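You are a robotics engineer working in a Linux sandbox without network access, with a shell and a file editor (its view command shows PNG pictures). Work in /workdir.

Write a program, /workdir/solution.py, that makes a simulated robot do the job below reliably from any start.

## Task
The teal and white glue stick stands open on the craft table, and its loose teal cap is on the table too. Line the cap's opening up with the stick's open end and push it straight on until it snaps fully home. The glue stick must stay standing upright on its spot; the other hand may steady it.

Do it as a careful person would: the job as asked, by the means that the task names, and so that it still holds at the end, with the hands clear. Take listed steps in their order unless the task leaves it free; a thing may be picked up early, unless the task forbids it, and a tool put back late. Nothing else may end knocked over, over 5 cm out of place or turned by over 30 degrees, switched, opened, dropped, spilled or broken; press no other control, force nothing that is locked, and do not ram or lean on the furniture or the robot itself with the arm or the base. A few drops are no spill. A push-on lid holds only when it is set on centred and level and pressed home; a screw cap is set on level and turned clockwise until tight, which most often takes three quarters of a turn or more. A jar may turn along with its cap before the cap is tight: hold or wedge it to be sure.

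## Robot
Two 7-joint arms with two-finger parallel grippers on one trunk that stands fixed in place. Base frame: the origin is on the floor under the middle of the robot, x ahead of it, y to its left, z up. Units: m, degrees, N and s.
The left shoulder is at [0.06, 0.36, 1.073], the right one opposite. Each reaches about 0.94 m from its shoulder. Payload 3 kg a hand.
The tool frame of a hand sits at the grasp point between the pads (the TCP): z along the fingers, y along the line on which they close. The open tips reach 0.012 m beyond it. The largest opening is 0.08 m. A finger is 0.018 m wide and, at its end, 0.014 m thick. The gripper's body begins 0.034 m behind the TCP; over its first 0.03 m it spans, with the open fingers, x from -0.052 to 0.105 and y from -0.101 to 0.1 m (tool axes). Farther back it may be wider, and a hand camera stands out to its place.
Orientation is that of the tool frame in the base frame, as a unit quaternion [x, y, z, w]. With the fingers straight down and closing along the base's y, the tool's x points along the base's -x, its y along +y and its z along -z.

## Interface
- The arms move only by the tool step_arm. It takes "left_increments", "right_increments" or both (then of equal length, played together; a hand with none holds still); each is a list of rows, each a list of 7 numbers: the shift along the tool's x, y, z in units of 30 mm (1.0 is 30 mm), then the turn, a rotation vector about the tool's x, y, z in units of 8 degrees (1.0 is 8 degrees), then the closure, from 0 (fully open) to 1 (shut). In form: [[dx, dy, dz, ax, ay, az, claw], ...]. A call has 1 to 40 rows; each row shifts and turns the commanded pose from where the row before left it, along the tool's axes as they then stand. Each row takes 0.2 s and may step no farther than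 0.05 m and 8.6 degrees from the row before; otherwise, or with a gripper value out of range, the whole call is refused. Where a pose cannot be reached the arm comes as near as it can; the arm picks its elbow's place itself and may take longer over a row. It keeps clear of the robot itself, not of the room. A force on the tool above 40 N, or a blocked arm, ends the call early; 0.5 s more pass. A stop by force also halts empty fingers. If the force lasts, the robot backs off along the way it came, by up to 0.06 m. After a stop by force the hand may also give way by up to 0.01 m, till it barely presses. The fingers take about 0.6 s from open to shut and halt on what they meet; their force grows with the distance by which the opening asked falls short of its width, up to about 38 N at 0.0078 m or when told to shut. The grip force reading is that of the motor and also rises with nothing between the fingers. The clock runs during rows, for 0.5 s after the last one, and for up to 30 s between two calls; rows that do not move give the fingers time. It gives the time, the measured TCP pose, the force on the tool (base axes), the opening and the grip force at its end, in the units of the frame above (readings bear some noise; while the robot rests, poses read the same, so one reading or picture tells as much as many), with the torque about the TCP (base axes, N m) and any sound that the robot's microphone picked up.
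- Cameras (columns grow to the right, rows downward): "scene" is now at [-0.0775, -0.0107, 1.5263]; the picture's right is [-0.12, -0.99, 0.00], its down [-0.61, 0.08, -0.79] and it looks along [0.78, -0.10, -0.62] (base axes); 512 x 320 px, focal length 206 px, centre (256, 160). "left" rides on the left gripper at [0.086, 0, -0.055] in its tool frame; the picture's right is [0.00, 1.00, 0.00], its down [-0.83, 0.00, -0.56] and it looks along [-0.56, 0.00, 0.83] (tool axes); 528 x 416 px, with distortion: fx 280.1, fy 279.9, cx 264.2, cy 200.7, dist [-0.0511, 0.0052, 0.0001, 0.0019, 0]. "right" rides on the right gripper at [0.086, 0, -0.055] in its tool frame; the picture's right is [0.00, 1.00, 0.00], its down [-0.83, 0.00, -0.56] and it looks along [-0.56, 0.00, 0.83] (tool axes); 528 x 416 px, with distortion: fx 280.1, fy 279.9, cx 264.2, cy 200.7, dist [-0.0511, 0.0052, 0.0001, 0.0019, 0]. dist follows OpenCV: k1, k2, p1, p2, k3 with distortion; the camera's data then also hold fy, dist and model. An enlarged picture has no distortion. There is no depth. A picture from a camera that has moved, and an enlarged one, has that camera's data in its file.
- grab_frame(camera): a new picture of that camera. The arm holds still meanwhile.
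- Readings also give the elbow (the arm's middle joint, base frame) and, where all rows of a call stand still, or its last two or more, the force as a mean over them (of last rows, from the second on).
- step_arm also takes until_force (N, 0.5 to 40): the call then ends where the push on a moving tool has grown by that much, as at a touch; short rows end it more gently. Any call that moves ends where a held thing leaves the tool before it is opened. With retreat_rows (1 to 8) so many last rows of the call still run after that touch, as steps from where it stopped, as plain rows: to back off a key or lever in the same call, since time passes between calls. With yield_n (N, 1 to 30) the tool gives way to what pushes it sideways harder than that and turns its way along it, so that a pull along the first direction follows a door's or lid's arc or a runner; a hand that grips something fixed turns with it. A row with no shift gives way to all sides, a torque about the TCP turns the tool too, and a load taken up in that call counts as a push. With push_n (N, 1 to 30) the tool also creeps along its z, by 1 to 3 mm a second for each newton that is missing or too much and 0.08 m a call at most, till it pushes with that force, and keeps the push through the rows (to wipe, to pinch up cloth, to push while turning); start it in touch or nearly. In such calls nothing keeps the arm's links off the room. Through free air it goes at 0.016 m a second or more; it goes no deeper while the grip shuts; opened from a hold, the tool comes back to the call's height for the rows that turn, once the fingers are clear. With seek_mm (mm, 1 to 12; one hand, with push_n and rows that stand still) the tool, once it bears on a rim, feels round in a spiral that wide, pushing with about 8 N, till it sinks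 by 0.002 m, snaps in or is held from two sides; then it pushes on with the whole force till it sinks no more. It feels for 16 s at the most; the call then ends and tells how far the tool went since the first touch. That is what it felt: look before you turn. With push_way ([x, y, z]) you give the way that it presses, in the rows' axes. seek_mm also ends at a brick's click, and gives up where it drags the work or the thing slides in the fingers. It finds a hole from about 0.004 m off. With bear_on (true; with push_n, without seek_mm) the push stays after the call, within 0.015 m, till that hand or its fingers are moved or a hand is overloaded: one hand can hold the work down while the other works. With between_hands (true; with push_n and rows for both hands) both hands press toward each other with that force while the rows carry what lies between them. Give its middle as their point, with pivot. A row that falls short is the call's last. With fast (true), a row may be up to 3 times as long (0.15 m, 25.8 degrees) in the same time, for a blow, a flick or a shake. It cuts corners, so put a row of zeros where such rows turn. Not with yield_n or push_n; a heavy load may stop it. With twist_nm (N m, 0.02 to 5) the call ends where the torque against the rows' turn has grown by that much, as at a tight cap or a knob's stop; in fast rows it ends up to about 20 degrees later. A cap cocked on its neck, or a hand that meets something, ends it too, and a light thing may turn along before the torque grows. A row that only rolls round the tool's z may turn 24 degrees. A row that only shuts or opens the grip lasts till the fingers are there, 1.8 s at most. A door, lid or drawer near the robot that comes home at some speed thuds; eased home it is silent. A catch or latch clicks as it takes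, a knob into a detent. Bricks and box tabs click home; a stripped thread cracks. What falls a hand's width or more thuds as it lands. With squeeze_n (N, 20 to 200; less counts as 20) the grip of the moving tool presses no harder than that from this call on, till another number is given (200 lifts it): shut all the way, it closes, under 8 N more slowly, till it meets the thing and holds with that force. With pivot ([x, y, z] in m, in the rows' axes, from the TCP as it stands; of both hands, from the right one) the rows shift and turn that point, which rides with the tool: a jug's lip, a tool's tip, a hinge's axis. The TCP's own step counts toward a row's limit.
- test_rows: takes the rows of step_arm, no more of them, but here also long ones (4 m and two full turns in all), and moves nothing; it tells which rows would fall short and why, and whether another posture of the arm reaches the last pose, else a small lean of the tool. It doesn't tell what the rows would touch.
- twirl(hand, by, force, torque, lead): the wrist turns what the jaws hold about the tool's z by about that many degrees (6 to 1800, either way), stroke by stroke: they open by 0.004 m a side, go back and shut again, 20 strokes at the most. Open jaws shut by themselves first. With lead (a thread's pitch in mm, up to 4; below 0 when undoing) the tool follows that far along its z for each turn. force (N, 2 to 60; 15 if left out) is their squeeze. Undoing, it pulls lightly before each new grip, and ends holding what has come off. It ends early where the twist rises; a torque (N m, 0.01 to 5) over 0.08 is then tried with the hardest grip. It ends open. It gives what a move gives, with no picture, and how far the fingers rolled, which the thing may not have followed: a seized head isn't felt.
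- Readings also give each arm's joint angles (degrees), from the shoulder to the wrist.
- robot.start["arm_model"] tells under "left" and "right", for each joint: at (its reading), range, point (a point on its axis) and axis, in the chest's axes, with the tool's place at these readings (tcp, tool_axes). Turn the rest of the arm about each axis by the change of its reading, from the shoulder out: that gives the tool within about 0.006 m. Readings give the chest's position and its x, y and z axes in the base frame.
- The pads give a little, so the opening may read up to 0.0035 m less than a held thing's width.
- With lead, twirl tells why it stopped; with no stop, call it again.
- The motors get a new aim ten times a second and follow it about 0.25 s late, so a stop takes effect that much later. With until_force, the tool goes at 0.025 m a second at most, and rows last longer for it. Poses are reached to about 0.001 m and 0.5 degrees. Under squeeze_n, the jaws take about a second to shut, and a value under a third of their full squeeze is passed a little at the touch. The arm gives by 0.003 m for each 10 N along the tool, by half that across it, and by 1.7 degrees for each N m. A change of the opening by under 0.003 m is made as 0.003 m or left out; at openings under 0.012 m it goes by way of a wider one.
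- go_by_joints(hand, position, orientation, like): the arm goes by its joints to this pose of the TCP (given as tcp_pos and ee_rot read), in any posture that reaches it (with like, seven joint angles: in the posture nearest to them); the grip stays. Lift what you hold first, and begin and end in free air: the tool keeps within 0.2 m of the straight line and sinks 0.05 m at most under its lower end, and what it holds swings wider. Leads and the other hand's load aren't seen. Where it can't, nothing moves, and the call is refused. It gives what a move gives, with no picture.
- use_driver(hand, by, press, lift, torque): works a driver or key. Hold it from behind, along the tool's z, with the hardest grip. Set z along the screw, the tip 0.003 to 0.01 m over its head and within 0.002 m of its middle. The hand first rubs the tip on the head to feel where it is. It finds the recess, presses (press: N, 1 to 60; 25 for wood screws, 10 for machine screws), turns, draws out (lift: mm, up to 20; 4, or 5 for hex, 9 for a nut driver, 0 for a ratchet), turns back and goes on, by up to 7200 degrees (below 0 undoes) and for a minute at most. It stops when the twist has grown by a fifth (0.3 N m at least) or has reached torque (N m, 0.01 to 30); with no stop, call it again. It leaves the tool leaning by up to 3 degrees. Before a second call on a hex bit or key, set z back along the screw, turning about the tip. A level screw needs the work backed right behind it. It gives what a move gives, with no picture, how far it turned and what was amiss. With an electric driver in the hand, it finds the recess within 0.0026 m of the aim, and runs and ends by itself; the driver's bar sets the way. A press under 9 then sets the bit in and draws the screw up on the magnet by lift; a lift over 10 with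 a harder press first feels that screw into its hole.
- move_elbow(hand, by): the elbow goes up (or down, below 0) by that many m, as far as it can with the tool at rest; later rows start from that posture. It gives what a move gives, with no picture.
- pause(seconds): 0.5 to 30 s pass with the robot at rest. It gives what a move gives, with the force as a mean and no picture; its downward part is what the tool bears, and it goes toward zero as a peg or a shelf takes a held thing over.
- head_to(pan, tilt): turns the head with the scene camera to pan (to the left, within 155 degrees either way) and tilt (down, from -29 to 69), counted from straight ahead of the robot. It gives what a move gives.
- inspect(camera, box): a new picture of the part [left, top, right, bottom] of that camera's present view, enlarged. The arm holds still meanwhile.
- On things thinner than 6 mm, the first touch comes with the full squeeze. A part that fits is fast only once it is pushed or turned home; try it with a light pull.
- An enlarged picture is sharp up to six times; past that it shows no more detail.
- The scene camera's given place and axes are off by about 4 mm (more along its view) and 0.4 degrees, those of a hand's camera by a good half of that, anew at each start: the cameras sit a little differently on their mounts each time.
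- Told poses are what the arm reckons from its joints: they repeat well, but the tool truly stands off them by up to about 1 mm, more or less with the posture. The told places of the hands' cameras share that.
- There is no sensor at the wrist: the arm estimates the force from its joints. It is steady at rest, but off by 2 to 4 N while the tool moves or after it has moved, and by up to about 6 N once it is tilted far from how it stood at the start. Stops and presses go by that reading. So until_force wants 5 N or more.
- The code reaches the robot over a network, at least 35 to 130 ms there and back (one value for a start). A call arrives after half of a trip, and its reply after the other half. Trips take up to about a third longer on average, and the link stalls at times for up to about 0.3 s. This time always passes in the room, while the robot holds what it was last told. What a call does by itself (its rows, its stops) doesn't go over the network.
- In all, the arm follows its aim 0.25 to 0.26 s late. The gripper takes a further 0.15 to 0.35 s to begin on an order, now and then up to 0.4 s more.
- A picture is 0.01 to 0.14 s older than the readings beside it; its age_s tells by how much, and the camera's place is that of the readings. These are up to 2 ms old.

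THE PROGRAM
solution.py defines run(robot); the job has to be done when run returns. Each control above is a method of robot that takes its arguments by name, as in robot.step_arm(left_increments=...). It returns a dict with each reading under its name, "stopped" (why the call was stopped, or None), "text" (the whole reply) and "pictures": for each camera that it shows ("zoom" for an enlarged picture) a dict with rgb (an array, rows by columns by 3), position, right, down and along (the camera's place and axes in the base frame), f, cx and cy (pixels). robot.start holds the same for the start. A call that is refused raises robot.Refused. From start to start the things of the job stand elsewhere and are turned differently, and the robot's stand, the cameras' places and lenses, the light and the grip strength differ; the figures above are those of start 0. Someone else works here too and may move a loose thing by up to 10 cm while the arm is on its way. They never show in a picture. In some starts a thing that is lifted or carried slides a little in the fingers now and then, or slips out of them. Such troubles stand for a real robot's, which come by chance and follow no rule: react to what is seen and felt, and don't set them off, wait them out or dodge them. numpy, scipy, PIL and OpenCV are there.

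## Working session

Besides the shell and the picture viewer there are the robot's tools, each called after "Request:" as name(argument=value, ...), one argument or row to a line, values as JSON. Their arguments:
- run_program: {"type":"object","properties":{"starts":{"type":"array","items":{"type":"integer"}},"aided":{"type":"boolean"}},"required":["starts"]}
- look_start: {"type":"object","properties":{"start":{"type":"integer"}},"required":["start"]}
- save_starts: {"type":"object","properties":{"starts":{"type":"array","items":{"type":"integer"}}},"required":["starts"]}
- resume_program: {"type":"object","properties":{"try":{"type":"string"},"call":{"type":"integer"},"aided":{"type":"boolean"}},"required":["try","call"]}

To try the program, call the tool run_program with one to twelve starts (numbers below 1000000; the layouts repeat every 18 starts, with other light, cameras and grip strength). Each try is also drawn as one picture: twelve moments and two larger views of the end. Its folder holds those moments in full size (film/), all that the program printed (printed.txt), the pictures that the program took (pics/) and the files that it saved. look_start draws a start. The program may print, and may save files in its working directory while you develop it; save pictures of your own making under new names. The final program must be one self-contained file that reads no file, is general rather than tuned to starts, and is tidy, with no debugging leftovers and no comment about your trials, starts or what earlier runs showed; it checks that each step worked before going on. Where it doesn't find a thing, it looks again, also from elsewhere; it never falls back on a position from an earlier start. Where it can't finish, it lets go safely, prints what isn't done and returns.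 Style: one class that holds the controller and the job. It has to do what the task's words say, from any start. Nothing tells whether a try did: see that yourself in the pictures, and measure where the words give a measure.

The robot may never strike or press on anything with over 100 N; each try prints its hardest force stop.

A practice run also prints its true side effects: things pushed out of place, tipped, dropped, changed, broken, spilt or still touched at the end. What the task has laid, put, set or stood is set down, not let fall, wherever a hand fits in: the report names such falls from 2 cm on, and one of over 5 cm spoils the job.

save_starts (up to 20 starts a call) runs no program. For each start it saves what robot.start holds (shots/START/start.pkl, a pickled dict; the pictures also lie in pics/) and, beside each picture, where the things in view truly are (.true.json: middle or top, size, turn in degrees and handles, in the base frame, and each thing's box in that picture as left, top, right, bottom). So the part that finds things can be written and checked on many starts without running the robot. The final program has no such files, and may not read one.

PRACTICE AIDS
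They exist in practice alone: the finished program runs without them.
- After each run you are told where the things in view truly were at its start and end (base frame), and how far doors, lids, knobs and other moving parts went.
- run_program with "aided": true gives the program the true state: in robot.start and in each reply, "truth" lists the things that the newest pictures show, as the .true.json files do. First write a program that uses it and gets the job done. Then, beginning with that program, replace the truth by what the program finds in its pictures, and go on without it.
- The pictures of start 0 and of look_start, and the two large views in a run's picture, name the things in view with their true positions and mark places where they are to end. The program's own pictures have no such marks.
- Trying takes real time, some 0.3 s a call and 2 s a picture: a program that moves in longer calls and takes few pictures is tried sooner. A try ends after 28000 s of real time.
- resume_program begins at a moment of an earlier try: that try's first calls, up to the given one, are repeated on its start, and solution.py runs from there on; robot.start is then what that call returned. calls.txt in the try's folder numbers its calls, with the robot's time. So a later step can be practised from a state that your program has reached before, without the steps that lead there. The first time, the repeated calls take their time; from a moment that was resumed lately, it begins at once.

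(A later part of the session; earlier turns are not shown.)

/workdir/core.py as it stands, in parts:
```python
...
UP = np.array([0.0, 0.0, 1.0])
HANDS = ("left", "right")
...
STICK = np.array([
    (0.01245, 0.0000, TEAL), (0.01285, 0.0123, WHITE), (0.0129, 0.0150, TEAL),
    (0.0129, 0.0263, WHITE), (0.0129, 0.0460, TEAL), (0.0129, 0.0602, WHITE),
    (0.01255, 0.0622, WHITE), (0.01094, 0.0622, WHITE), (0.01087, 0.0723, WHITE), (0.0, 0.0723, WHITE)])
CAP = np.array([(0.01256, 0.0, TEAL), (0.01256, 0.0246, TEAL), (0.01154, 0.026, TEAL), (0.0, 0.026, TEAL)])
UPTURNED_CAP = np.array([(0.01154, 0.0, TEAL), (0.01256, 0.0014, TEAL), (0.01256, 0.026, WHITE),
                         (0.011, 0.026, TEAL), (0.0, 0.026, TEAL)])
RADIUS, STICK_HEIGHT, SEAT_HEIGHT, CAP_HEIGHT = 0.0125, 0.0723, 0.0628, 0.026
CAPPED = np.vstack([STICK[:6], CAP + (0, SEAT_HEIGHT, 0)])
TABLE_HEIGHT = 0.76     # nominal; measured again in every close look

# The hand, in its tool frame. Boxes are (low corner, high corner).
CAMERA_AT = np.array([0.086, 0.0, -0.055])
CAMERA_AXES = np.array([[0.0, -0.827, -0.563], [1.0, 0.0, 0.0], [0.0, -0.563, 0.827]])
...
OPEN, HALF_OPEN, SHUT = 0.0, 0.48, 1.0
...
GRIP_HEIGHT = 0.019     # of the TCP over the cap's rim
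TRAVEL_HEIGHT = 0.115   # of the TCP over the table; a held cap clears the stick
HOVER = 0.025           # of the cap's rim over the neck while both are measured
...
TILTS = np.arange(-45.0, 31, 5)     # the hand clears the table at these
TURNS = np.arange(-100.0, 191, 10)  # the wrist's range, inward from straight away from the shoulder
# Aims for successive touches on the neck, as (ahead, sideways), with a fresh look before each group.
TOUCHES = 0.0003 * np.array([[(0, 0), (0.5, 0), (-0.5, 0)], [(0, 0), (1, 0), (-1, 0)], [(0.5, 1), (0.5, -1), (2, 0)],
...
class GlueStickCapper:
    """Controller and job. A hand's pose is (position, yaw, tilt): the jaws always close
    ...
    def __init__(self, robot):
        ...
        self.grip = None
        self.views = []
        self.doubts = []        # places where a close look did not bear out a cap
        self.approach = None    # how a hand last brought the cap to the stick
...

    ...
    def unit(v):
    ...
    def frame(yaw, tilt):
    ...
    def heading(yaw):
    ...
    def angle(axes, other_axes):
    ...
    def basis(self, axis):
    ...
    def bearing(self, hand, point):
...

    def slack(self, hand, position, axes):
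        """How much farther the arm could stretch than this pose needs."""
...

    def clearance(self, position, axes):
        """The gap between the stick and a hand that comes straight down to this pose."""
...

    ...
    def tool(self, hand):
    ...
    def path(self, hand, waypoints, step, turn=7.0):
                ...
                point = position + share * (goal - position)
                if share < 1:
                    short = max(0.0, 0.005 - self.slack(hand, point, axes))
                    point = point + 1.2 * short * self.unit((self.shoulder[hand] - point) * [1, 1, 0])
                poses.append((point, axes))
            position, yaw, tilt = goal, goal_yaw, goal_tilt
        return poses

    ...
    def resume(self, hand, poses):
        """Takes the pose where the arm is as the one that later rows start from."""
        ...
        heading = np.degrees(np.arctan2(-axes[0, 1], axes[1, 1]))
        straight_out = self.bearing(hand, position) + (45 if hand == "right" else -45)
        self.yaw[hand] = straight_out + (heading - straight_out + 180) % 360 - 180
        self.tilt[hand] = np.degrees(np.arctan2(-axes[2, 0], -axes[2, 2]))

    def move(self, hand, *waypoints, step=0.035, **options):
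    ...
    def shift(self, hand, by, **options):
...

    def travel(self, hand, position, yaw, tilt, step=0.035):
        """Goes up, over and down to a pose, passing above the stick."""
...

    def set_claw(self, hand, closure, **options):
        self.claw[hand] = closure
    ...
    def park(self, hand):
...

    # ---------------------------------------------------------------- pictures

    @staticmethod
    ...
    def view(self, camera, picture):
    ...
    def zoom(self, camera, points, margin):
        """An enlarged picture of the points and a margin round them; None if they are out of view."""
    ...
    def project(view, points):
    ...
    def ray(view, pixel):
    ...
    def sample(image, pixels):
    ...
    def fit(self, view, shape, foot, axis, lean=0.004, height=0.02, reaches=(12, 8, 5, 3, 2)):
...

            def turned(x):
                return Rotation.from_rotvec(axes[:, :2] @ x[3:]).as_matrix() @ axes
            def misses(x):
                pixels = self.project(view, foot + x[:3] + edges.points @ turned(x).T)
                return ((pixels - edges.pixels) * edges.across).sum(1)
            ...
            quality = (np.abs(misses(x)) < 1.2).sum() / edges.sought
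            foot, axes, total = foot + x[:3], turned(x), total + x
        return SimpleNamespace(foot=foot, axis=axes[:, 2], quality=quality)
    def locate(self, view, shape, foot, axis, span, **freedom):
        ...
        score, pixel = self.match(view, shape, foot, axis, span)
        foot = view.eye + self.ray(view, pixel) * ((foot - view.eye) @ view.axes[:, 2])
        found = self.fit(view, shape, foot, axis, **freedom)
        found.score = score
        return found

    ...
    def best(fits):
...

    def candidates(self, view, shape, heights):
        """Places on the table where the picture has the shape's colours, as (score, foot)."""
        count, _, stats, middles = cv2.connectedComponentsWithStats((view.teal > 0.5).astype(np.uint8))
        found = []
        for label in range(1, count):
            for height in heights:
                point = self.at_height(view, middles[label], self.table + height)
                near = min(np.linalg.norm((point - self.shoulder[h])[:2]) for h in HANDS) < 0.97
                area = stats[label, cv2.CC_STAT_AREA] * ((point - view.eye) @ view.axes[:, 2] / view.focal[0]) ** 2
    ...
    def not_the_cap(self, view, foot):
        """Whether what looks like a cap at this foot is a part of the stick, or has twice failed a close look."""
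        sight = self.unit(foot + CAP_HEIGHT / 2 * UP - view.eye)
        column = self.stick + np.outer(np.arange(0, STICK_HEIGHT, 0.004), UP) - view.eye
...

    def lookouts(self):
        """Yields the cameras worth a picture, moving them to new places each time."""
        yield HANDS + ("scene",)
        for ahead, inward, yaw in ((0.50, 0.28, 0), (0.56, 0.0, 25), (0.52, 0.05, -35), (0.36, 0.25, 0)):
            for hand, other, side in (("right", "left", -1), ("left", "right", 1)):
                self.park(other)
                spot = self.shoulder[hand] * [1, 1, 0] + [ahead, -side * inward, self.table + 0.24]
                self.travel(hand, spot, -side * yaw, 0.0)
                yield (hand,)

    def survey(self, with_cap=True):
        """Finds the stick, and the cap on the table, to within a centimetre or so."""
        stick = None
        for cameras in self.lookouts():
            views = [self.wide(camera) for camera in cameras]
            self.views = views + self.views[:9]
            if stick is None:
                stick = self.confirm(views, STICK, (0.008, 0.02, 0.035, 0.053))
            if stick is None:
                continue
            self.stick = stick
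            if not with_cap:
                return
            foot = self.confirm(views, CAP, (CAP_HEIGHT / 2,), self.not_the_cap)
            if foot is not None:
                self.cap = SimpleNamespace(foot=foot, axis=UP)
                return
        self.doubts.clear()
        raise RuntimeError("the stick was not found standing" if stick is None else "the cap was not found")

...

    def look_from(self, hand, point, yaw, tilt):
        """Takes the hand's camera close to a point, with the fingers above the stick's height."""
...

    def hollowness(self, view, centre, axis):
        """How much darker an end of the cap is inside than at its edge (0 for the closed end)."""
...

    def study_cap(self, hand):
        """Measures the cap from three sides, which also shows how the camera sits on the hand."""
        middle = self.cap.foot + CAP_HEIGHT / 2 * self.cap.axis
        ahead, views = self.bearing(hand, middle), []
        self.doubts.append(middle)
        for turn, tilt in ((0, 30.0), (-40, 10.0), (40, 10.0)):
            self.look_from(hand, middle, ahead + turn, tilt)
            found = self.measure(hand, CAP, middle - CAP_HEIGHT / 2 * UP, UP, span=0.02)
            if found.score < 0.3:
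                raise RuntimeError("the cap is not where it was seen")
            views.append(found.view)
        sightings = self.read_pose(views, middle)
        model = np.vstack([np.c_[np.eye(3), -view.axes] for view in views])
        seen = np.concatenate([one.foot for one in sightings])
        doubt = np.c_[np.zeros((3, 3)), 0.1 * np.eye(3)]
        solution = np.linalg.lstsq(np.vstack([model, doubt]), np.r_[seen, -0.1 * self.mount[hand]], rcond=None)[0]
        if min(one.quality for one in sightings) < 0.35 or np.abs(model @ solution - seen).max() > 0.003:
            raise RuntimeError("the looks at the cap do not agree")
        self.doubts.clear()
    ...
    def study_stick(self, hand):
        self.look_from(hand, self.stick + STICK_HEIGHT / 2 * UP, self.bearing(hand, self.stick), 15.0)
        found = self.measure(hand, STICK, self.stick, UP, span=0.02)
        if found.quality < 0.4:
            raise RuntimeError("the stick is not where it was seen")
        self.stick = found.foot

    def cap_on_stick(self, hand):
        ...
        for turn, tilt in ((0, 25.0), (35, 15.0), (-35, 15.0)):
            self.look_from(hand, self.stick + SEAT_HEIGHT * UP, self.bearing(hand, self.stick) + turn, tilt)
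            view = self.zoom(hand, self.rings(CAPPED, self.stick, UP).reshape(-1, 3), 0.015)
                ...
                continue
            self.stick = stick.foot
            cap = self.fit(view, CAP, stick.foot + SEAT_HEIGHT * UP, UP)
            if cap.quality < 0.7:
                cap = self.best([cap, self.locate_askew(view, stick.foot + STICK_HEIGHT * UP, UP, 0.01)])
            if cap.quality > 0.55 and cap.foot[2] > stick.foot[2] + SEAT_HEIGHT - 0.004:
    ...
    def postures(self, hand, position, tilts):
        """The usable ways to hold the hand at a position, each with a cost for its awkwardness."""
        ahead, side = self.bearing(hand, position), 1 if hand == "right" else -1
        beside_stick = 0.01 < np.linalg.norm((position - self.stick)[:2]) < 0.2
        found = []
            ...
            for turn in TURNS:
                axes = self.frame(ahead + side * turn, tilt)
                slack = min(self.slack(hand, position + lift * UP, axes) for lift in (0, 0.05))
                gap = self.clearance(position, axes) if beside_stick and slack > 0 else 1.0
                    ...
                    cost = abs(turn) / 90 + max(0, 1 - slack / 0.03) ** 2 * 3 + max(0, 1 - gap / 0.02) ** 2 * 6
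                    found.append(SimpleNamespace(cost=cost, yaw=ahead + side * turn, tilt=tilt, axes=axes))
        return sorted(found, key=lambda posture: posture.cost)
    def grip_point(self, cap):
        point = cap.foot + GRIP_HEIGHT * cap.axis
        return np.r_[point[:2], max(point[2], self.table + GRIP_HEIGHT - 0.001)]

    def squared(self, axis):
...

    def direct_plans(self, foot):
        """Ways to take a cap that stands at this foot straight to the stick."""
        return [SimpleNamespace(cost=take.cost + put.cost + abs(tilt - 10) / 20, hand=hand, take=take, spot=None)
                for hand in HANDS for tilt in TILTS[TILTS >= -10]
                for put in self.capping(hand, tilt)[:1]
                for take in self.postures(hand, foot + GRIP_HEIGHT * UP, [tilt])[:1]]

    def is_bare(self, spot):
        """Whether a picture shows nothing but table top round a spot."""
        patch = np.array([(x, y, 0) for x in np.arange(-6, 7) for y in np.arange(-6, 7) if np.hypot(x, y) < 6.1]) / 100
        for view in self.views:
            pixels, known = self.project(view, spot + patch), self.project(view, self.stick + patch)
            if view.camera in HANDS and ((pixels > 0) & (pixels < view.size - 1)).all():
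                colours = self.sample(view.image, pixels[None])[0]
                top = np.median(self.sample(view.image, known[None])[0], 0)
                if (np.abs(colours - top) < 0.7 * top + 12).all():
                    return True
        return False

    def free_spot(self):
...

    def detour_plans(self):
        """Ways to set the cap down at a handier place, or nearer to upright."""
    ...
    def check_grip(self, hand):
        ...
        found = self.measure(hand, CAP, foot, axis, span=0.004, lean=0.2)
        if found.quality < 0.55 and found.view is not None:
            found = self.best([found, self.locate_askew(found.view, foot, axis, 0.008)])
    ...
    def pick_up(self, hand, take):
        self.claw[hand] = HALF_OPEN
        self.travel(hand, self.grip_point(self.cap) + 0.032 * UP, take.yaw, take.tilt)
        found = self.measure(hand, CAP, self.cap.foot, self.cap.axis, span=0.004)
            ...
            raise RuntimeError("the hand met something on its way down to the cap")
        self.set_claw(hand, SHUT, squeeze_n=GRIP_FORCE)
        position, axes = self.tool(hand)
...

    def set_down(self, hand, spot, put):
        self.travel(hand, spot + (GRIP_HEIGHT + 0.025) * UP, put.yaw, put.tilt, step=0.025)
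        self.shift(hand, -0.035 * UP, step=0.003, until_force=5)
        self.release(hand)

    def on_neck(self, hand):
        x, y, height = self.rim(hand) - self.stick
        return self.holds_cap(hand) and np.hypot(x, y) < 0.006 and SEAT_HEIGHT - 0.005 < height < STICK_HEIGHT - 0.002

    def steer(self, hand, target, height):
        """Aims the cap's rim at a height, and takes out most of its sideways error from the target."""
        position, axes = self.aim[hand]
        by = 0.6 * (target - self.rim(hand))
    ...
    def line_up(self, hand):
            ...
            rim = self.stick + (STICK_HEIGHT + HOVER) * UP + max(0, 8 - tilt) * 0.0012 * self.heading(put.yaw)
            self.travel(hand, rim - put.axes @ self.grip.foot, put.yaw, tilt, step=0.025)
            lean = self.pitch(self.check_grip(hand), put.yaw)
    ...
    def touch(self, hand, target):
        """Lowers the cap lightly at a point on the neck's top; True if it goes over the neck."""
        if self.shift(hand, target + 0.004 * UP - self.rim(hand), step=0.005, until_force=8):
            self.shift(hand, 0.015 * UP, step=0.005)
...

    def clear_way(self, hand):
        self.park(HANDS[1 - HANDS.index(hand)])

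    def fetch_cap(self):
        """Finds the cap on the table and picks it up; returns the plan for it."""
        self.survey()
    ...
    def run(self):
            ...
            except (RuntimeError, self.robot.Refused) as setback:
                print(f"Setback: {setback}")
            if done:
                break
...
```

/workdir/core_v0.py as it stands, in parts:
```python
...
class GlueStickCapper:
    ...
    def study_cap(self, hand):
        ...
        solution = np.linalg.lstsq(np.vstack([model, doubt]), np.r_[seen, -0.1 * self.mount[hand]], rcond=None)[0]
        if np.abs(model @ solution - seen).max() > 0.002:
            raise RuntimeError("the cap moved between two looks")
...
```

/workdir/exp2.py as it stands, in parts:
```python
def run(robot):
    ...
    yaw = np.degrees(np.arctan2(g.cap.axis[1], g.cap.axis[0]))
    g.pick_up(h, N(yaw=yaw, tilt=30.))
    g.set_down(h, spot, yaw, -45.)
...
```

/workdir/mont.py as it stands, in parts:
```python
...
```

```bash
cd /workdir && cat > dev_build.py <<'E'
from dev_set import *
items=[]
for d in sorted(glob.glob('runs/0[01]*_start*')):
    run=d[5:]
    if int(run[:3])<9: continue
    try: fits=pickle.load(open(d+'/fits.pkl','rb'))
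    except Exception: continue
    js={}
    for f in glob.glob(d+'/pics/*zoom.json'):
        j=json.load(open(f)); js.setdefault((round(j['f'],1),round(j['cx']-.5,1),round(j['cy']-.5,1)),[]).append((f[:-4]+'png',np.array(j['position'])))
    seen=set(); cnt=0
    for n,cam,eye,axes,focal,centre,ls,foot,axis,ff,fa,q in fits:
        key=(round(focal[0],1),round(centre[0],1),round(centre[1],1))
        if key not in js or ls not in(4,5): continue
        f=min(js[key],key=lambda e:np.linalg.norm(e[1]-eye))[0]
        if f in seen: continue
        seen.add(f)
        if focal[0]/((foot-eye)@axes[:,2])>5500 and cnt<14:   # hover and in-hand looks
            cnt+=1; items.append(dict(run=run,f=f,cam=cam,eye=eye,foot=foot,axis=axis,ls=ls,q=q,n=n))
pickle.dump(items,open('close.pkl','wb')); print(len(items))
print([(i['run'][9:],i['n'],round(i['q'],2),'H' if i['foot'][2]>0.82 else 'T') for i in items if i['q']<0.62])
E
python3 dev_build.py
```

```text
221
[('20', 18, np.float64(0.59), 'H'), ('20', 59, np.float64(0.59), 'H'), ('27', 18, np.float64(0.44), 'H'), ('27', 30, np.float64(0.29), 'H'), ('35', 18, np.float64(0.61), 'H'), ('20', 18, np.float64(0.6), 'H'), ('20', 68, np.float64(0.5), 'H'), ('20', 109, np.float64(0.62), 'H'), ('20', 119, np.float64(0.62), 'H'), ('31', 18, np.float64(0.62), 'H'), ('31', 28, np.float64(0.61), 'H'), ('31', 38, np.float64(0.61), 'H'), ('31', 48, np.float64(0.61), 'H'), ('31', 68, np.float64(0.59), 'H'), ('31', 78, np.float64(0.61), 'H'), ('31', 88, np.float64(0.61), 'H'), ('31', 98, np.float64(0.6), 'H'), ('31', 108, np.float64(0.61), 'H'), ('31', 118, np.float64(0.58), 'H'), ('31', 138, np.float64(0.6), 'H'), ('31', 148, np.float64(0.58), 'H'), ('123457', 21, np.float64(0.58), 'H'), ('52346', 129, np.float64(0.5), 'H'), ('52346', 130, np.float64(0.37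), 'H'), ('789122', 18, np.float64(0.6), 'H'), ('5', 113, np.float64(0.22), 'H'), ('5', 144, np.float64(0.25), 'H'), ('5', 175, np.float64(0.22), 'H'), ('5', 206, np.float64(0.29), 'H'), ('5', 237, np.float64(0.33), 'H'), ('7', 48, np.float64(0.31), 'T'), ('7', 63, np.float64(0.3), 'T'), ('7', 78, np.float64(0.31), 'T'), ('7', 108, np.float64(0.31), 'T'), ('7', 123, np.float64(0.3), 'T'), ('7', 139, np.float64(0.27), 'T'), ('7', 154, np.float64(0.31), 'T'), ('7', 169, np.float64(0.32), 'T'), ('7', 184, np.float64(0.3), 'T'), ('7', 199, np.float64(0.31), 'T'), ('7', 214, np.float64(0.3), 'T'), ('9', 18, np.float64(0.57), 'H')]
```

```bash
cd /workdir && cat > dev_close.py <<'E'
from dev_set import *
import sys,time
from multiprocessing import Pool
from mont import mont
items=pickle.load(open('close.pkl','rb'))
def get(g,it):
    v=load(g,it['run'],it['f'],it['cam']); v.eye=it['eye']; return v
def draw(g,v,shape,f):
    im=v.image.clip(0,255).astype(np.uint8).copy(); ax=g.basis(f.axis)
    e=g.find_edges(v,shape,f.foot,ax,4)
    pts=g.outline(shape,(v.eye-f.foot)@ax)[0]
    for p in g.project(v,f.foot+pts@ax.T): cv2.circle(im,tuple(p.round().astype(int).tolist()),1,(255,0,0),-1)
    if e is not None:
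        for p in e.pixels: cv2.circle(im,tuple(p.round().astype(int).tolist()),1,(255,255,0),-1)
    return im
if __name__=='__main__':
    g=blank(); ims=[]
    for it in items:
        if (it['run'][9:],it['n']) in [('27',30),('20',68),('52346',129),('5',113),('5',237),('7',48)]:
            v=get(g,it); sh=CAP if it['ls']==4 else UPTURNED_CAP; lean=0.2 if it['foot'][2]>0.82 else 0.004
            a=g.locate(v,sh,it['foot'],it['axis'],0.004,lean=lean); b=g.fit(v,sh,it['foot'],it['axis'],lean=lean)
            c=g.fit(v,sh,it['foot'],it['axis'],lean=lean,reaches=(30,20,12,8,5,3,2))
            print(it['run'],it['n'],[(round(x.quality,2),((x.foot-it['foot'])*1000).round(1).tolist()) for x in (a,b,c)])
            ims.append(draw(g,v,sh,g.best([a,b,c])))
    mont(ims)
E
python3 dev_close.py
```

```text
009_start27 30 [(np.float64(0.29), [-2.3, -1.3, -0.3]), (np.float64(0.63), [-0.0, 0.1, -0.1]), (np.float64(0.63), [-0.0, 0.1, -0.1])]
010_start20 68 [(np.float64(0.5), [-0.1, 0.0, 0.6]), (np.float64(0.51), [-0.0, 0.1, 0.4]), (np.float64(0.5), [-0.1, 0.1, 0.5])]
011_start52346 129 [(np.float64(0.5), [0.6, 0.7, -0.2]), (np.float64(0.3), [1.5, 1.6, -0.5]), (np.float64(0.31), [1.5, 1.5, -0.6])]
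012_start5 113 [(np.float64(0.22), [0.9, 0.6, -0.2]), (np.float64(0.78), [0.6, 0.8, -0.1]), (np.float64(0.78), [0.6, 0.8, -0.1])]
012_start5 237 [(np.float64(0.33), [1.5, -1.4, -0.6]), (np.float64(0.76), [0.0, -0.3, 0.1]), (np.float64(0.76), [0.0, -0.3, 0.1])]
012_start7 48 [(np.float64(0.31), [0.6, 1.7, -2.6]), (np.float64(0.61), [0.6, -0.8, 0.7]), (np.float64(0.61), [0.6, -0.8, 0.7])]
```

View /workdir/pics/a.png

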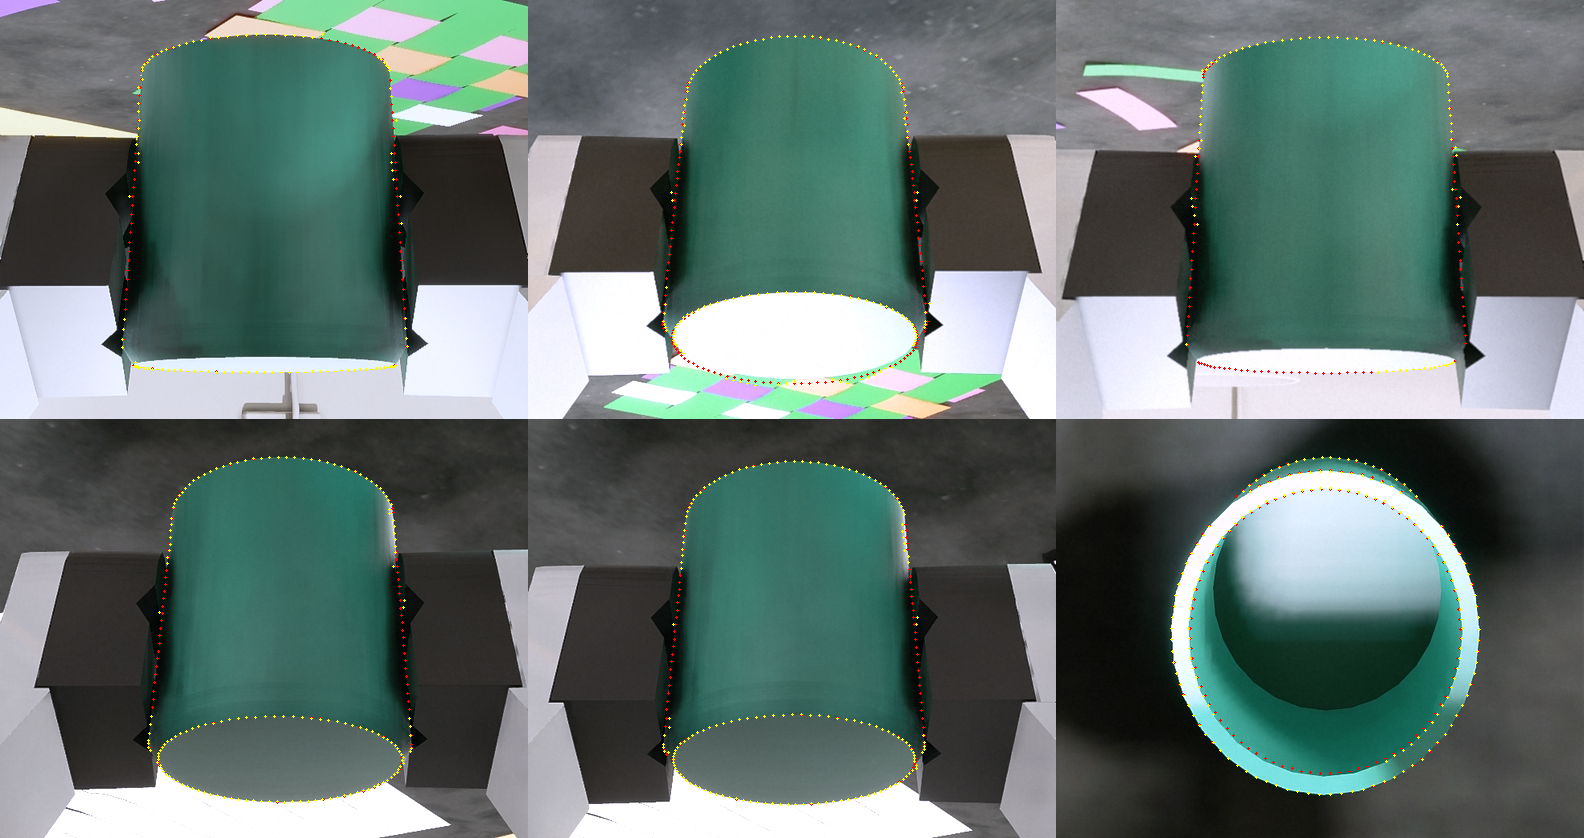

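```bash
cd /workdir && python3 - <<'E'
s=open('core.py').read()
a='''        foot = view.eye + self.ray(view, pixel) * ((foot - view.eye) @ view.axes[:, 2])
        found = self.fit(view, shape, foot, axis, **freedom)
        found.score = score
'''
b='''        matched = view.eye + self.ray(view, pixel) * ((foot - view.eye) @ view.axes[:, 2])
        found = self.best(self.fit(view, shape, start, axis, **freedom) for start in (matched, foot))
        if found.quality < 0.6 and score > 0.3:
            nearby = [matched + view.axes @ self.heading(yaw) * 0.0018 for yaw in range(30, 360, 60)]
            found = self.best([found] + [self.fit(view, shape, start, axis, **freedom) for start in nearby])
        found.score = score
'''
assert a in s
open('core.py','w').write(s.replace(a,b))
E
cat > dev_close2.py <<'E'
from dev_close import *
import core_v1
def job(k):
    it=items[k]; g=blank(); o=blank(core_v1.GlueStickCapper); v=get(g,it); rng=np.random.default_rng(k)
    sh=CAP if it['ls']==4 else UPTURNED_CAP; H=it['foot'][2]>0.82; lean=0.2 if H else 0.004
    t=time.time(); ref=g.locate(v,sh,it['foot'],it['axis'],0.004,lean=lean); t=time.time()-t
    out=[]
    for r in range(2):
        foot=ref.foot+rng.normal(size=3)*[.0015,.0015,.002 if H else .001]; axis=g.unit(ref.axis+rng.normal(size=3)*(0.08 if H else 0))
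        a=o.locate(v,sh,foot,axis,0.004,lean=lean); b=g.locate(v,sh,foot,axis,0.004,lean=lean); c=b
        if H and b.quality<0.55: c=g.best([b,g.locate_askew(v,foot,axis,0.008)])
        out.append([(x.quality,np.linalg.norm(x.foot-ref.foot)*1000,np.degrees(np.arccos(min(1,x.axis@ref.axis)))) for x in (a,b,c)])
    return k,H,ref.quality,t,np.array(out)
with Pool(2) as p: R=p.map(job,range(0,len(items)))
print('time',np.mean([r[3] for r in R]),'ref q low',sorted(round(r[2],2) for r in R)[:10])
for H in (True,False):
    A=np.concatenate([r[4] for r in R if r[1]==H])
    for j,n in enumerate(['old','multi','askew']):
        q,d,a=A[:,j].T; bad=(d>0.6)|(a>1.5)
        print(H,n,len(q),'bad',bad.sum(),'bad q',np.sort(q[bad])[::-1][:8].round(2),'d',d[bad][np.argsort(-q[bad])][:8].round(1),'good low q',np.sort(q[~bad])[:3].round(2))
E
time python3 dev_close2.py
```

```text
time 0.07424880152913779 ref q low [np.float64(0.41), np.float64(0.5), np.float64(0.51), np.float64(0.54), np.float64(0.57), np.float64(0.58), np.float64(0.58), np.float64(0.58), np.float64(0.59), np.float64(0.59)]
True old 300 bad 93 bad q [0.67 0.59 0.57 0.56 0.54 0.53 0.52 0.52] d [1.4 1.  3.2 0.3 2.1 1.1 0.8 0.8] good low q [0.31 0.46 0.49]
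True multi 300 bad 39 bad q [0.67 0.57 0.55 0.54 0.53 0.52 0.51 0.51] d [1.4 3.2 1.  0.7 0.7 0.8 0.8 0.9] good low q [0.47 0.48 0.49]
True askew 300 bad 12 bad q [0.67 0.57 0.55 0.53 0.51 0.48 0.48 0.47] d [1.4 3.2 1.  1.3 1.4 1.2 1.  1.1] good low q [0.47 0.56 0.57]
False old 142 bad 19 bad q [0.32 0.32 0.32 0.32 0.32 0.31 0.31 0.31] d [4.  3.8 3.9 3.8 3.8 3.8 4.1 3.9] good low q [0.63 0.64 0.65]
False multi 142 bad 3 bad q [0.31 0.3  0.3 ] d [4.  4.4 4.4] good low q [0.59 0.59 0.6 ]
False askew 142 bad 3 bad q [0.31 0.3  0.3 ] d [4.  4.4 4.4] good low q [0.59 0.59 0.6 ]
real	1m17.163s
user	2m26.895s
sys	0m2.146s
```

```bash
cd /workdir && cat > dev_cover2.py <<'E'
import pickle,json,numpy as np
from types import SimpleNamespace
from multiprocessing import Pool
from core import *
def job(s):
    d=pickle.load(open(f'shots/{s}/start.pkl','rb')); th={}
    for c in ['scene','left','right']:
        for t in json.load(open(f'shots/{s}/pics/000_{c}.true.json'))['things']: th[t['name']]=t
    st=np.array(th['teal glue stick']['centre'])-[0,0,.036]; cap=np.array(th['glue stick cap']['centre']) if 'glue stick cap' in th else np.array([.78,-.1,.773])
    g=GlueStickCapper(SimpleNamespace(start=d)); g.stick=st
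    home=np.degrees(np.arctan2(*(cap-st)[1::-1])); out=[]
    for lift,tilts in ((0,TILTS),(0.009,TILTS),(0.009,np.arange(-50.,36,5))):
        out.append(''.join('#' if any(g.postures(h,st+0.027*g.heading(home+a)+(GRIP_HEIGHT+lift)*UP,tilts) for h in HANDS) else '.' for a in range(-150,181,30)))
    return s,st[:2].round(2),'D %.2f'%np.linalg.norm((cap-st)[:2]),*out
with Pool(2) as p:
    for r in p.imap(job,range(18)): print(*r,flush=True)
E
time python3 dev_cover2.py; grep -h -m1 STUDY runs/0[01]*/log.txt | sed 's/.*\] \[\(.*\)\] \[.*/\1/' | awk '{printf "%.0f,%.0f\n",$1/10,$2/10}' | sort | uniq -c
```

```text
0 [ 0.65 -0.12] D 0.13 ............ ............ ............
1 [ 0.73 -0.07] D 0.05 ............ ............ ............
2 [0.63 0.13] D 0.27 ............ ............ ............
3 [0.79 0.34] D 0.44 ............ ............ ............
4 [0.81 0.08] D 0.23 ............ ............ ............
5 [ 0.72 -0.06] D 0.06 ............ ............ ............
6 [0.82 0.3 ] D 0.40 ............ ............ ............
7 [0.79 0.23] D 0.33 ............ ............ ............
8 [0.89 0.17] D 0.34 ............ ............ ............
9 [0.75 0.15] D 0.30 ............ ............ ............
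10 [0.81 0.1 ] D 0.26 ............ ............ ............
11 [ 0.65 -0.05] D 0.10 ............ ............ ............
12 [ 0.71 -0.08] D 0.07 ............ ............ ............
13 [0.84 0.29] D 0.40 ............ ............ ............
14 [0.62 0.16] D 0.35 ............ ............ ............
15 [ 0.85 -0.1 ] D 0.09 ............ ............ ............
16 [0.71 0.27] D 0.32 ............ ............ ............
17 [0.83 0.26] D 0.33 ............ ............ ............
      5 73,-10
      4 73,-5
     20 78,-10
      8 78,-15
      7 78,-5
      2 83,-15
real	0m15.134s
user	0m28.909s
sys	0m0.142s
```

```bash
cd /workdir && sed -i 's/for lift,tilts in .*/for lift,dist,tilts in ((0,0.031,TILTS),(0.006,0.031,TILTS),(0,0.036,TILTS),(0.006,0.036,TILTS),(0.006,0.036,np.arange(-55.,36,5))):/; s/st+0.027\*/st+dist*/' dev_cover2.py && python3 dev_cover2.py
```

```text
0 [ 0.65 -0.12] D 0.13 ############ ############ ############ ############ ############
1 [ 0.73 -0.07] D 0.05 ######..#### ######..#### #######.#### #######.#### #######.####
2 [0.63 0.13] D 0.27 ############ ############ ############ ############ ############
3 [0.79 0.34] D 0.44 #######...## #######...## ########.### ########.### ########.###
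4 [0.81 0.08] D 0.23 ######.....# ######.....# ######.....# ######.....# ######.....#
5 [ 0.72 -0.06] D 0.06 #####..##### #####..##### ############ ############ ############
6 [0.82 0.3 ] D 0.40 #######...## #######...## #######...## #######...## #######...##
7 [0.79 0.23] D 0.33 #######...## #######...## #######..### #######..### #######..###
8 [0.89 0.17] D 0.34 #####....... #####....... #####....... #####....... ######......
9 [0.75 0.15] D 0.30 #######..### #######..### ############ ############ ############
10 [0.81 0.1 ] D 0.26 ######.....# ######.....# ######.....# ######.....# ######.....#
11 [ 0.65 -0.05] D 0.10 ############ ############ ############ ############ ############
12 [ 0.71 -0.08] D 0.07 ############ ############ ############ ############ ############
13 [0.84 0.29] D 0.40 ######.....# ######.....# #######....# #######....# #######....#
14 [0.62 0.16] D 0.35 ############ ############ ############ ############ ############
15 [ 0.85 -0.1 ] D 0.09 .....#####.. .....#####.. ....######.. ....######.. ....######..
16 [0.71 0.27] D 0.32 ############ ############ ############ ############ ############
17 [0.83 0.26] D 0.33 #######....# #######....# #######....# #######....# #######....#
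```

```bash
cd /workdir && python3 - <<'E'
s=open('core.py').read()
def rep(a,b):
    global s
    assert s.count(a)==1,(s.count(a),a)
    s=s.replace(a,b)
def cut(a,b,new):
    global s
    i=s.index(a); j=s.index(b,i); s=s[:i]+new+s[j:]
rep("""TABLE_HEIGHT = 0.76     # nominal; measured again in every close look
""","""TABLE_HEIGHT = 0.76     # nominal; measured again in every close look
CELL = 0.005            # of the map of the table top
GRID = np.moveaxis(np.mgrid[0.3:1.05:CELL, -0.7:0.7:CELL, 0:1], 0, -1)[:, :, 0]
""")
rep("""TRAVEL_HEIGHT = 0.115 ""","""CARRY_HEIGHT = 0.044    # of the TCP over the table, away from the stick
TRAVEL_HEIGHT = 0.115 """)
rep("""# Aims for successive""","""# Close looks in order of preference, as (turn, tilt).
LOOKS = ((0, 30.0), (-40, 10.0), (40, 10.0), (-80, 15.0), (80, 15.0), (0, -25.0), (125, 15.0))
# Aims for successive""")
rep("""        self.views = []
""","""        self.bare = np.zeros(GRID.shape[:2], bool)
        self.setbacks = 0
""")
rep('''    def slack(self, hand,''','''    def turned(self, hand, point, turn):
        """The yaw that lies so far inward of the line from the shoulder to a point."""
        return self.bearing(hand, point) + (turn if hand == "right" else -turn)

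    def slack(self, hand,''')
rep('''    def clearance(self,''','''    def within_reach(self, hand, position, axes, spare):
        """The position, drawn in toward the shoulder as far as the arm needs."""
        inward = self.unit((self.shoulder[hand] - position) * [1, 1, 0])
        for _ in range(100):
            if self.slack(hand, position, axes) >= spare:
                break
            position = position + 0.004 * inward
        return position

    def sight_gap(self, eye, point):
        """How near the line of sight to a point passes the stick's axis."""
        way, column = point - eye, self.stick + np.outer(np.arange(0, STICK_HEIGHT, 0.004), UP) - eye
        return np.linalg.norm(column - np.outer((column @ way / (way @ way)).clip(0, 1), way), axis=1).min()

    def clearance(self,''')
rep('''                if share < 1:
                    short = max(0.0, 0.005 - self.slack(hand, point, axes))
                    point = point + 1.2 * short * self.unit((self.shoulder[hand] - point) * [1, 1, 0])
                poses.append((point, axes))
''','''                poses.append((self.within_reach(hand, point, axes, 0.004) if share < 1 else point, axes))
''')
rep('''        straight_out = self.bearing(hand, position) + (45 if hand == "right" else -45)
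        self.yaw[hand] = straight_out + (heading - straight_out + 180) % 360 - 180
''','''        middle = self.turned(hand, position, TURNS.mean())
        self.yaw[hand] = middle + (heading - middle + 180) % 360 - 180
''')
cut("    def travel(self,","    def set_claw",'''    def follow(self, hand, waypoints, step):
        """Goes through the waypoints and makes sure of having reached the last."""
        for _ in range(2):
            stopped = self.move(hand, *waypoints, step=step)
            if stopped:
                raise RuntimeError(f"the {hand} hand was stopped on its way: {stopped}")
            reached, axes = self.tool(hand)
            if np.linalg.norm(reached - waypoints[-1][0]) < 0.004 and self.angle(axes, self.aim[hand][1]) < 2:
                return
            self.resume(hand, [self.aim[hand]])
            waypoints = waypoints[-1:]
        raise RuntimeError(f"the {hand} hand cannot reach where it has to go")

    def travel(self, hand, position, yaw, tilt):
        """Takes an empty hand up and over to a pose, higher than the stick all the way."""
        here, lowest = self.aim[hand][0], self.table + TRAVEL_HEIGHT
        waypoints = [(np.r_[position[:2], max(position[2], lowest)], yaw, tilt)]
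        if here[2] < lowest - 0.004:
            waypoints.insert(0, (np.r_[here[:2], lowest], self.yaw[hand], self.tilt[hand]))
        self.follow(hand, waypoints, 0.035)

    def carry(self, hand, position, yaw, tilt):
        """Takes the held cap to a pose, low over the table wherever the stick is not in the way."""
        start, goal = np.r_[self.aim[hand][0], self.yaw[hand], self.tilt[hand]], np.r_[position, yaw, tilt]
        count = 2 + int(max(np.linalg.norm((goal - start)[:2]) / 0.018, np.linalg.norm((goal - start)[3:]) / 7))
        way = np.linspace(start, goal, count)
        way[1:-1, 2] = self.table + CARRY_HEIGHT
        for index, pose in enumerate(way):
            axes = self.frame(*pose[3:])
            if 0 < index < count - 1:
                pose[:3] = self.within_reach(hand, pose[:3], axes, 0.006)
            pose[2] = max(pose[2], self.table + CARRY_HEIGHT)
            while pose[2] < self.table + TRAVEL_HEIGHT - 0.002 and self.clearance(pose[:3], axes) < 0.035:
                pose[2] += 0.002
        apart = np.abs(np.subtract.outer(np.arange(count), np.arange(count)))
        way[:, 2] = (way[:, 2] - 0.016 * apart).max(1)
        self.follow(hand, [(pose[:3], *pose[3:]) for pose in (*way, goal)], 0.025)

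    def lower(self, hand, position):
        """Goes slowly down to a position; True if the hand meets something before it is there."""
        return bool(self.shift(hand, position - self.tool(hand)[0], step=0.005, until_force=9))

''')
rep('''    def candidates(self, view, shape, heights):
        """Places on the table where the picture has the shape's colours, as (score, foot)."""
        count, _, stats, middles = cv2.connectedComponentsWithStats((view.teal > 0.5).astype(np.uint8))
''','''    def candidates(self, view, shape, heights):
        """Places on the table where the picture has the shape's colours, as (score, foot)."""
        teal = (view.teal > 0.5).astype(np.uint8)
        if shape is CAP:
            stick = self.project(view, self.rings(STICK, self.stick, UP)).reshape(-1, 2)
            cv2.fillConvexPoly(teal, cv2.convexHull(stick.round().astype(np.int32)), 0)
        count, _, stats, middles = cv2.connectedComponentsWithStats(teal)
''')
cut("    def lookouts(self):","    def survey",'''    def lookouts(self):
        """Yields the cameras worth a picture, moving them to new places each time."""
        yield HANDS + ("scene",)
        if self.grip is not None:
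            hand = min(HANDS, key=lambda h: np.linalg.norm(self.stick - self.shoulder[h]))
            self.clear_way(hand)
            for turn in (70, -70):
                self.look_from(hand, self.stick, turn, -5.0, distance=0.22)
                yield (hand,)
        for ahead, inward, yaw in ((0.50, 0.28, 0), (0.56, 0.0, 25), (0.52, 0.05, -35), (0.36, 0.25, 0)):
            for hand, side in (("right", 1), ("left", -1)):
                self.clear_way(hand)
                spot = self.shoulder[hand] * [1, 1, 0] + [ahead, side * inward, self.table + 0.24]
                self.travel(hand, spot, side * yaw, 0.0)
                yield (hand,)

    def chart(self, view):
        """Maps as bare table what has the top's colour and hangs together with what is known to be table."""
        points = GRID + self.table * UP
        pixels = self.project(view, points)
        shown = ((pixels > 0) & (pixels < view.size - 1)).all(2) & ((points - view.eye) @ view.axes[:, 2] > 0.05)
        known = shown & (self.bare | (np.linalg.norm(points - self.stick, axis=2) < 0.04))
        if known.sum() > 100:
            colours = self.sample(cv2.GaussianBlur(view.image, (0, 0), 1.0), pixels) + 20
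            ratios = np.log(colours / np.median(colours[known], 0))
            labels = ndimage.label(shown & (np.abs(ratios).max(2) < 0.7) & (np.ptp(ratios, axis=2) < 0.15))[0]
            self.bare |= (labels > 0) & (labels == np.bincount(labels[known]).argmax())

''')
rep('''            self.views = views + self.views[:9]
''','')
rep('''            if not with_cap:
                return
''','''            if not with_cap:
                return
            for view in views * 2:
                if view.camera in HANDS:
                    self.chart(view)
''')
cut("    def look_from(","    def hollowness",'''    def viewpoint(self, hand, point, turn, tilt, distance=0.14):
        """The pose in which the hand's camera sees a point from close by, with the fingers higher than the stick."""
        yaw = self.turned(hand, point, turn)
        axes = self.frame(yaw, tilt)
        sight = axes @ CAMERA_AXES @ self.unit(np.array([0, -0.12, 1]))
        position = point - axes @ CAMERA_AT
        distance = max(distance, (self.table + TRAVEL_HEIGHT - position[2]) / -sight[2])
        return self.within_reach(hand, position - distance * sight, axes, 0.012), yaw, tilt

    def look_from(self, hand, point, turn, tilt, distance=0.14):
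        self.travel(hand, *self.viewpoint(hand, point, turn, tilt, distance))

    def open_looks(self, hand, point):
        """The close looks at a point; those in which the stick hides it come last."""
        def hidden(look):
            position, yaw, tilt = self.viewpoint(hand, point, *look)
            return max(0, round((0.026 - self.sight_gap(position + self.frame(yaw, tilt) @ CAMERA_AT, point)) / 0.004))

        return sorted([(turn + 12 * (self.setbacks % 3), tilt) for turn, tilt in LOOKS], key=hidden)

''')
cut("    def study_cap(","        model = np.vstack",'''    def study_cap(self, hand):
        """Measures the cap from three sides, which also shows how the camera sits on the hand."""
        middle, views = self.cap.foot + CAP_HEIGHT / 2 * self.cap.axis, []
        self.doubts.append(middle)
        for count, look in enumerate(self.open_looks(hand, middle)):
            if len(views) == 3 or count - len(views) == 2:
                break
            self.look_from(hand, middle, *look)
            found = self.measure(hand, CAP, middle - CAP_HEIGHT / 2 * UP, UP, span=0.02)
            if found.score > 0.3:
                views.append(found.view)
        if len(views) < 2:
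            raise RuntimeError("the cap is not where it was seen")
        clear = [(view, one) for view, one in zip(views, self.read_pose(views, middle)) if one.quality > 0.35]
        if len(clear) < 2:
            raise RuntimeError("what was taken for the cap does not have its shape")
        views, sightings = zip(*clear)
''')
rep('''        if min(one.quality for one in sightings) < 0.35 or np.abs(model''','''        if np.abs(model''')
rep('''        self.look_from(hand, self.stick + STICK_HEIGHT / 2 * UP, self.bearing(hand, self.stick), 15.0)
        found = self.measure(hand, STICK, self.stick, UP, span=0.02)
        if found.quality < 0.4:
            raise RuntimeError("the stick is not where it was seen")
        self.stick = found.foot
''','''        for turn in (0, 45):
            self.look_from(hand, self.stick + STICK_HEIGHT / 2 * UP, turn, 15.0)
            found = self.measure(hand, STICK, self.stick, UP, span=0.02)
            if found.quality > 0.4:
                self.stick = found.foot
                return
        raise RuntimeError("the stick is not where it was seen")
''')
rep('''self.stick + SEAT_HEIGHT * UP, self.bearing(hand, self.stick) + turn, tilt)''','''self.stick + SEAT_HEIGHT * UP, turn, tilt)''')
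rep('''            self.stick = stick.foot
            cap = self.fit(''','''            self.stick = stick.foot
            if self.locate(view, STICK, stick.foot, UP, 0.002).quality > 0.72:
                return None
            cap = self.fit(''') if False else None
rep('''        ahead, side = self.bearing(hand, position), 1 if hand == "right" else -1
''','')
rep('''                axes = self.frame(ahead + side * turn, tilt)
''','''                yaw = self.turned(hand, position, turn)
                axes = self.frame(yaw, tilt)
''')
rep("yaw=ahead + side * turn,","yaw=yaw,")
rep('''        point = cap.foot + GRIP_HEIGHT * cap.axis
        return np.r_[point[:2], max(point[2], self.table + GRIP_HEIGHT - 0.001)]
''','''        """Where the TCP takes the cap; a little to its far side if it is right beside the stick."""
        point = cap.foot + GRIP_HEIGHT * cap.axis
        away = (point - self.stick) * [1, 1, 0]
        if point[2] < self.table + SEAT_HEIGHT:
            point = point + self.unit(away) * np.clip(0.038 - np.linalg.norm(away), 0, 0.005)
        return np.r_[point[:2], max(point[2], self.table + GRIP_HEIGHT - 0.001)]
''')
cut("    def direct_plans(","    def detour_plans",'''    def direct_plans(self, foot):
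        """Ways to take a cap that stands at this foot straight to the stick; a setback changes the preferred tilt."""
        point, preferred = self.grip_point(SimpleNamespace(foot=foot, axis=UP)), (10, 20, 0)[self.setbacks % 3]
        return [SimpleNamespace(cost=take.cost + put.cost + abs(tilt - preferred) / 20, hand=hand, take=take, spot=None)
                for hand in HANDS for tilt in TILTS[TILTS >= -10]
                for put in self.capping(hand, tilt)[:1]
                for take in self.postures(hand, point, [tilt])[:1]]

    def free_spot(self):
        """A place amid bare table top, clear of the stick and as near to both arms as there is one."""
        spots = GRID + self.table * UP
        room = CELL * ndimage.distance_transform_edt(self.bare)
        usable = (room > 0.05) & (np.linalg.norm(spots - self.stick, axis=2) > 0.14)
        if not usable.any():
            return self.cap.foot * [1, 1, 0] + self.table * UP
        far = np.max([np.linalg.norm(spots - self.shoulder[hand], axis=2) for hand in HANDS], 0)
        return spots[usable][np.argmin((far + 2 * (0.10 - room).clip(0))[usable])]

''')
rep("if found.quality < 0.55 and found.view is not None:","if found.quality < 0.68 and found.view is not None:")
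cut('''        self.travel(hand, self.grip_point(self.cap) + 0.032''','''        self.set_claw(hand, SHUT''','''        above = self.grip_point(self.cap) + 0.032 * UP
        self.travel(hand, above, take.yaw, take.tilt)
        if self.lower(hand, above):
            raise RuntimeError("the hand met something on its way down to the cap")
        found = self.measure(hand, CAP, self.cap.foot, self.cap.axis, span=0.004)
        if found.quality < 0.45 and found.score > 0.4:
            found = self.cap
        elif found.quality < 0.45 or np.linalg.norm(found.foot - self.cap.foot) > 0.006:
            raise RuntimeError("the cap is not where it was seen")
        if self.lower(hand, self.grip_point(found)):
            raise RuntimeError("the fingers met something beside the cap")
''')
cut("    def set_down(","    def on_neck",'''    def set_down(self, hand, spot, put):
        """Lets go of the cap at a spot, but only once the table is felt to bear it."""
        self.carry(hand, spot + CARRY_HEIGHT * UP, put.yaw, put.tilt)
        for _ in range(3):
            stopped = self.move(hand, (spot + 0.005 * UP, put.yaw, put.tilt), step=0.003, until_force=5)
            if stopped and self.tool(hand)[0][2] < self.table + GRIP_HEIGHT + 0.014:
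                self.release(hand)
                return
        self.bare &= np.linalg.norm((GRID - spot)[..., :2], axis=2) > 0.05
        raise RuntimeError("the cap found no table top to stand on")

''')
rep("self.travel(hand, rim - put.axes @ self.grip.foot, put.yaw, tilt, step=0.025)","self.carry(hand, rim - put.axes @ self.grip.foot, put.yaw, tilt)")
rep("if self.shift(hand, target + 0.004 * UP - self.rim(hand), step=0.005, until_force=8):","if self.lower(hand, self.tool(hand)[0] + target + 0.004 * UP - self.rim(hand)):")
rep('''                print(f"Setback: {setback}")
''','''                self.setbacks += 1
                print(f"Setback: {setback}")
''')
rep('''    def clear_way(self, hand):
        self.park(HANDS[1 - HANDS.index(hand)])

''','')
rep('''    # ---------------------------------------------------------------- pictures
''','''    def clear_way(self, hand):
        self.park(HANDS[1 - HANDS.index(hand)])

    # ---------------------------------------------------------------- pictures
''')
cut('''        sight = self.unit(foot + CAP_HEIGHT / 2 * UP - view.eye)''','''    def lookouts''','''        beyond = view.eye + 2 * (foot + CAP_HEIGHT / 2 * UP - view.eye)
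        doubted = sum(np.linalg.norm(foot - place) < 0.03 for place in self.doubts)
        return doubted > 1 or self.sight_gap(view.eye, beyond) < 1.15 * RADIUS

''')
rep("def turned(x):","def swung(x):"); rep("edges.points @ turned(x).T","edges.points @ swung(x).T"); rep("foot + x[:3], turned(x), total","foot + x[:3], swung(x), total")
open('core.py','w').write(s)
E
awk 'length>120{print FILENAME": "FNR": "length}' core.py
cat > dev_chart.py <<'E'
import pickle,json,numpy as np
from types import SimpleNamespace
from core import *
from PIL import Image
ims=[]
for s in range(18):
    d=pickle.load(open(f'shots/{s}/start.pkl','rb')); th={}
    for c in ['scene','left','right']:
        for t in json.load(open(f'shots/{s}/pics/000_{c}.true.json'))['things']: th[t['name']]=t
    cap=np.array(th['glue stick cap']['centre']) if 'glue stick cap' in th else np.array([.78,-.1,.773]); st=np.array(th['teal glue stick']['centre'])
    g=GlueStickCapper(SimpleNamespace(start=d)); g.stick=st-[0,0,.036]; g.cap=SimpleNamespace(foot=cap-[0,0,.013],axis=UP)
    V=[g.view(c,d['pictures'][c]) for c in HANDS]
    for v in V*2: g.chart(v)
    sc=g.view('scene',d['pictures']['scene']); im=g.sample(sc.image,g.project(sc,GRID+.76*UP)).clip(0,255); im[g.bare,2]+=90
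    sp=g.free_spot(); 
    for p,c in((sp,(255,0,0)),(st,(0,255,0))): im[np.linalg.norm((GRID-p)[...,:2],axis=2)<.015]=c
    ims.append(im.clip(0,255).astype(np.uint8)[::-1,::-1]); p=g.plan(); print(s,sp[:2].round(2),p.hand,round(p.cost,2),p.spot is not None,end=' | ')
Image.fromarray(np.vstack([np.hstack(ims[i:i+3]) for i in range(0,18,3)])).save('pics/a.png')
E
python3 dev_chart.py
```

```text
0 [0.69 0.02] right 0.11 False | 1 [0.69 0.07] right 2.04 False | 2 [0.7 0. ] right 0.0 False | 3 [0.69 0.  ] left 1.06 False | 4 [0.69 0.  ] right 1.2 False | 5 [0.69 0.08] right 2.19 False | 6 [0.7 0. ] left 1.06 False | 7 [0.69 0.  ] left 1.06 False | 8 [0.69 0.  ] right 0.0 True | 9 [0.69 0.  ] right 0.98 False | 10 [0.7 0. ] right 0.0 True | 11 [0.64 0.1 ] right 0.16 False | 12 [0.74 0.06] right 0.79 False | 13 [0.69 0.  ] left 1.05 False | 14 [0.69 0.  ] right 0.0 False | 15 [0.68 0.  ] right 0.41 False | 16 [0.64 0.01] left 0.0 False | 17 [0.64 0.  ] left 0.0 False | 
```

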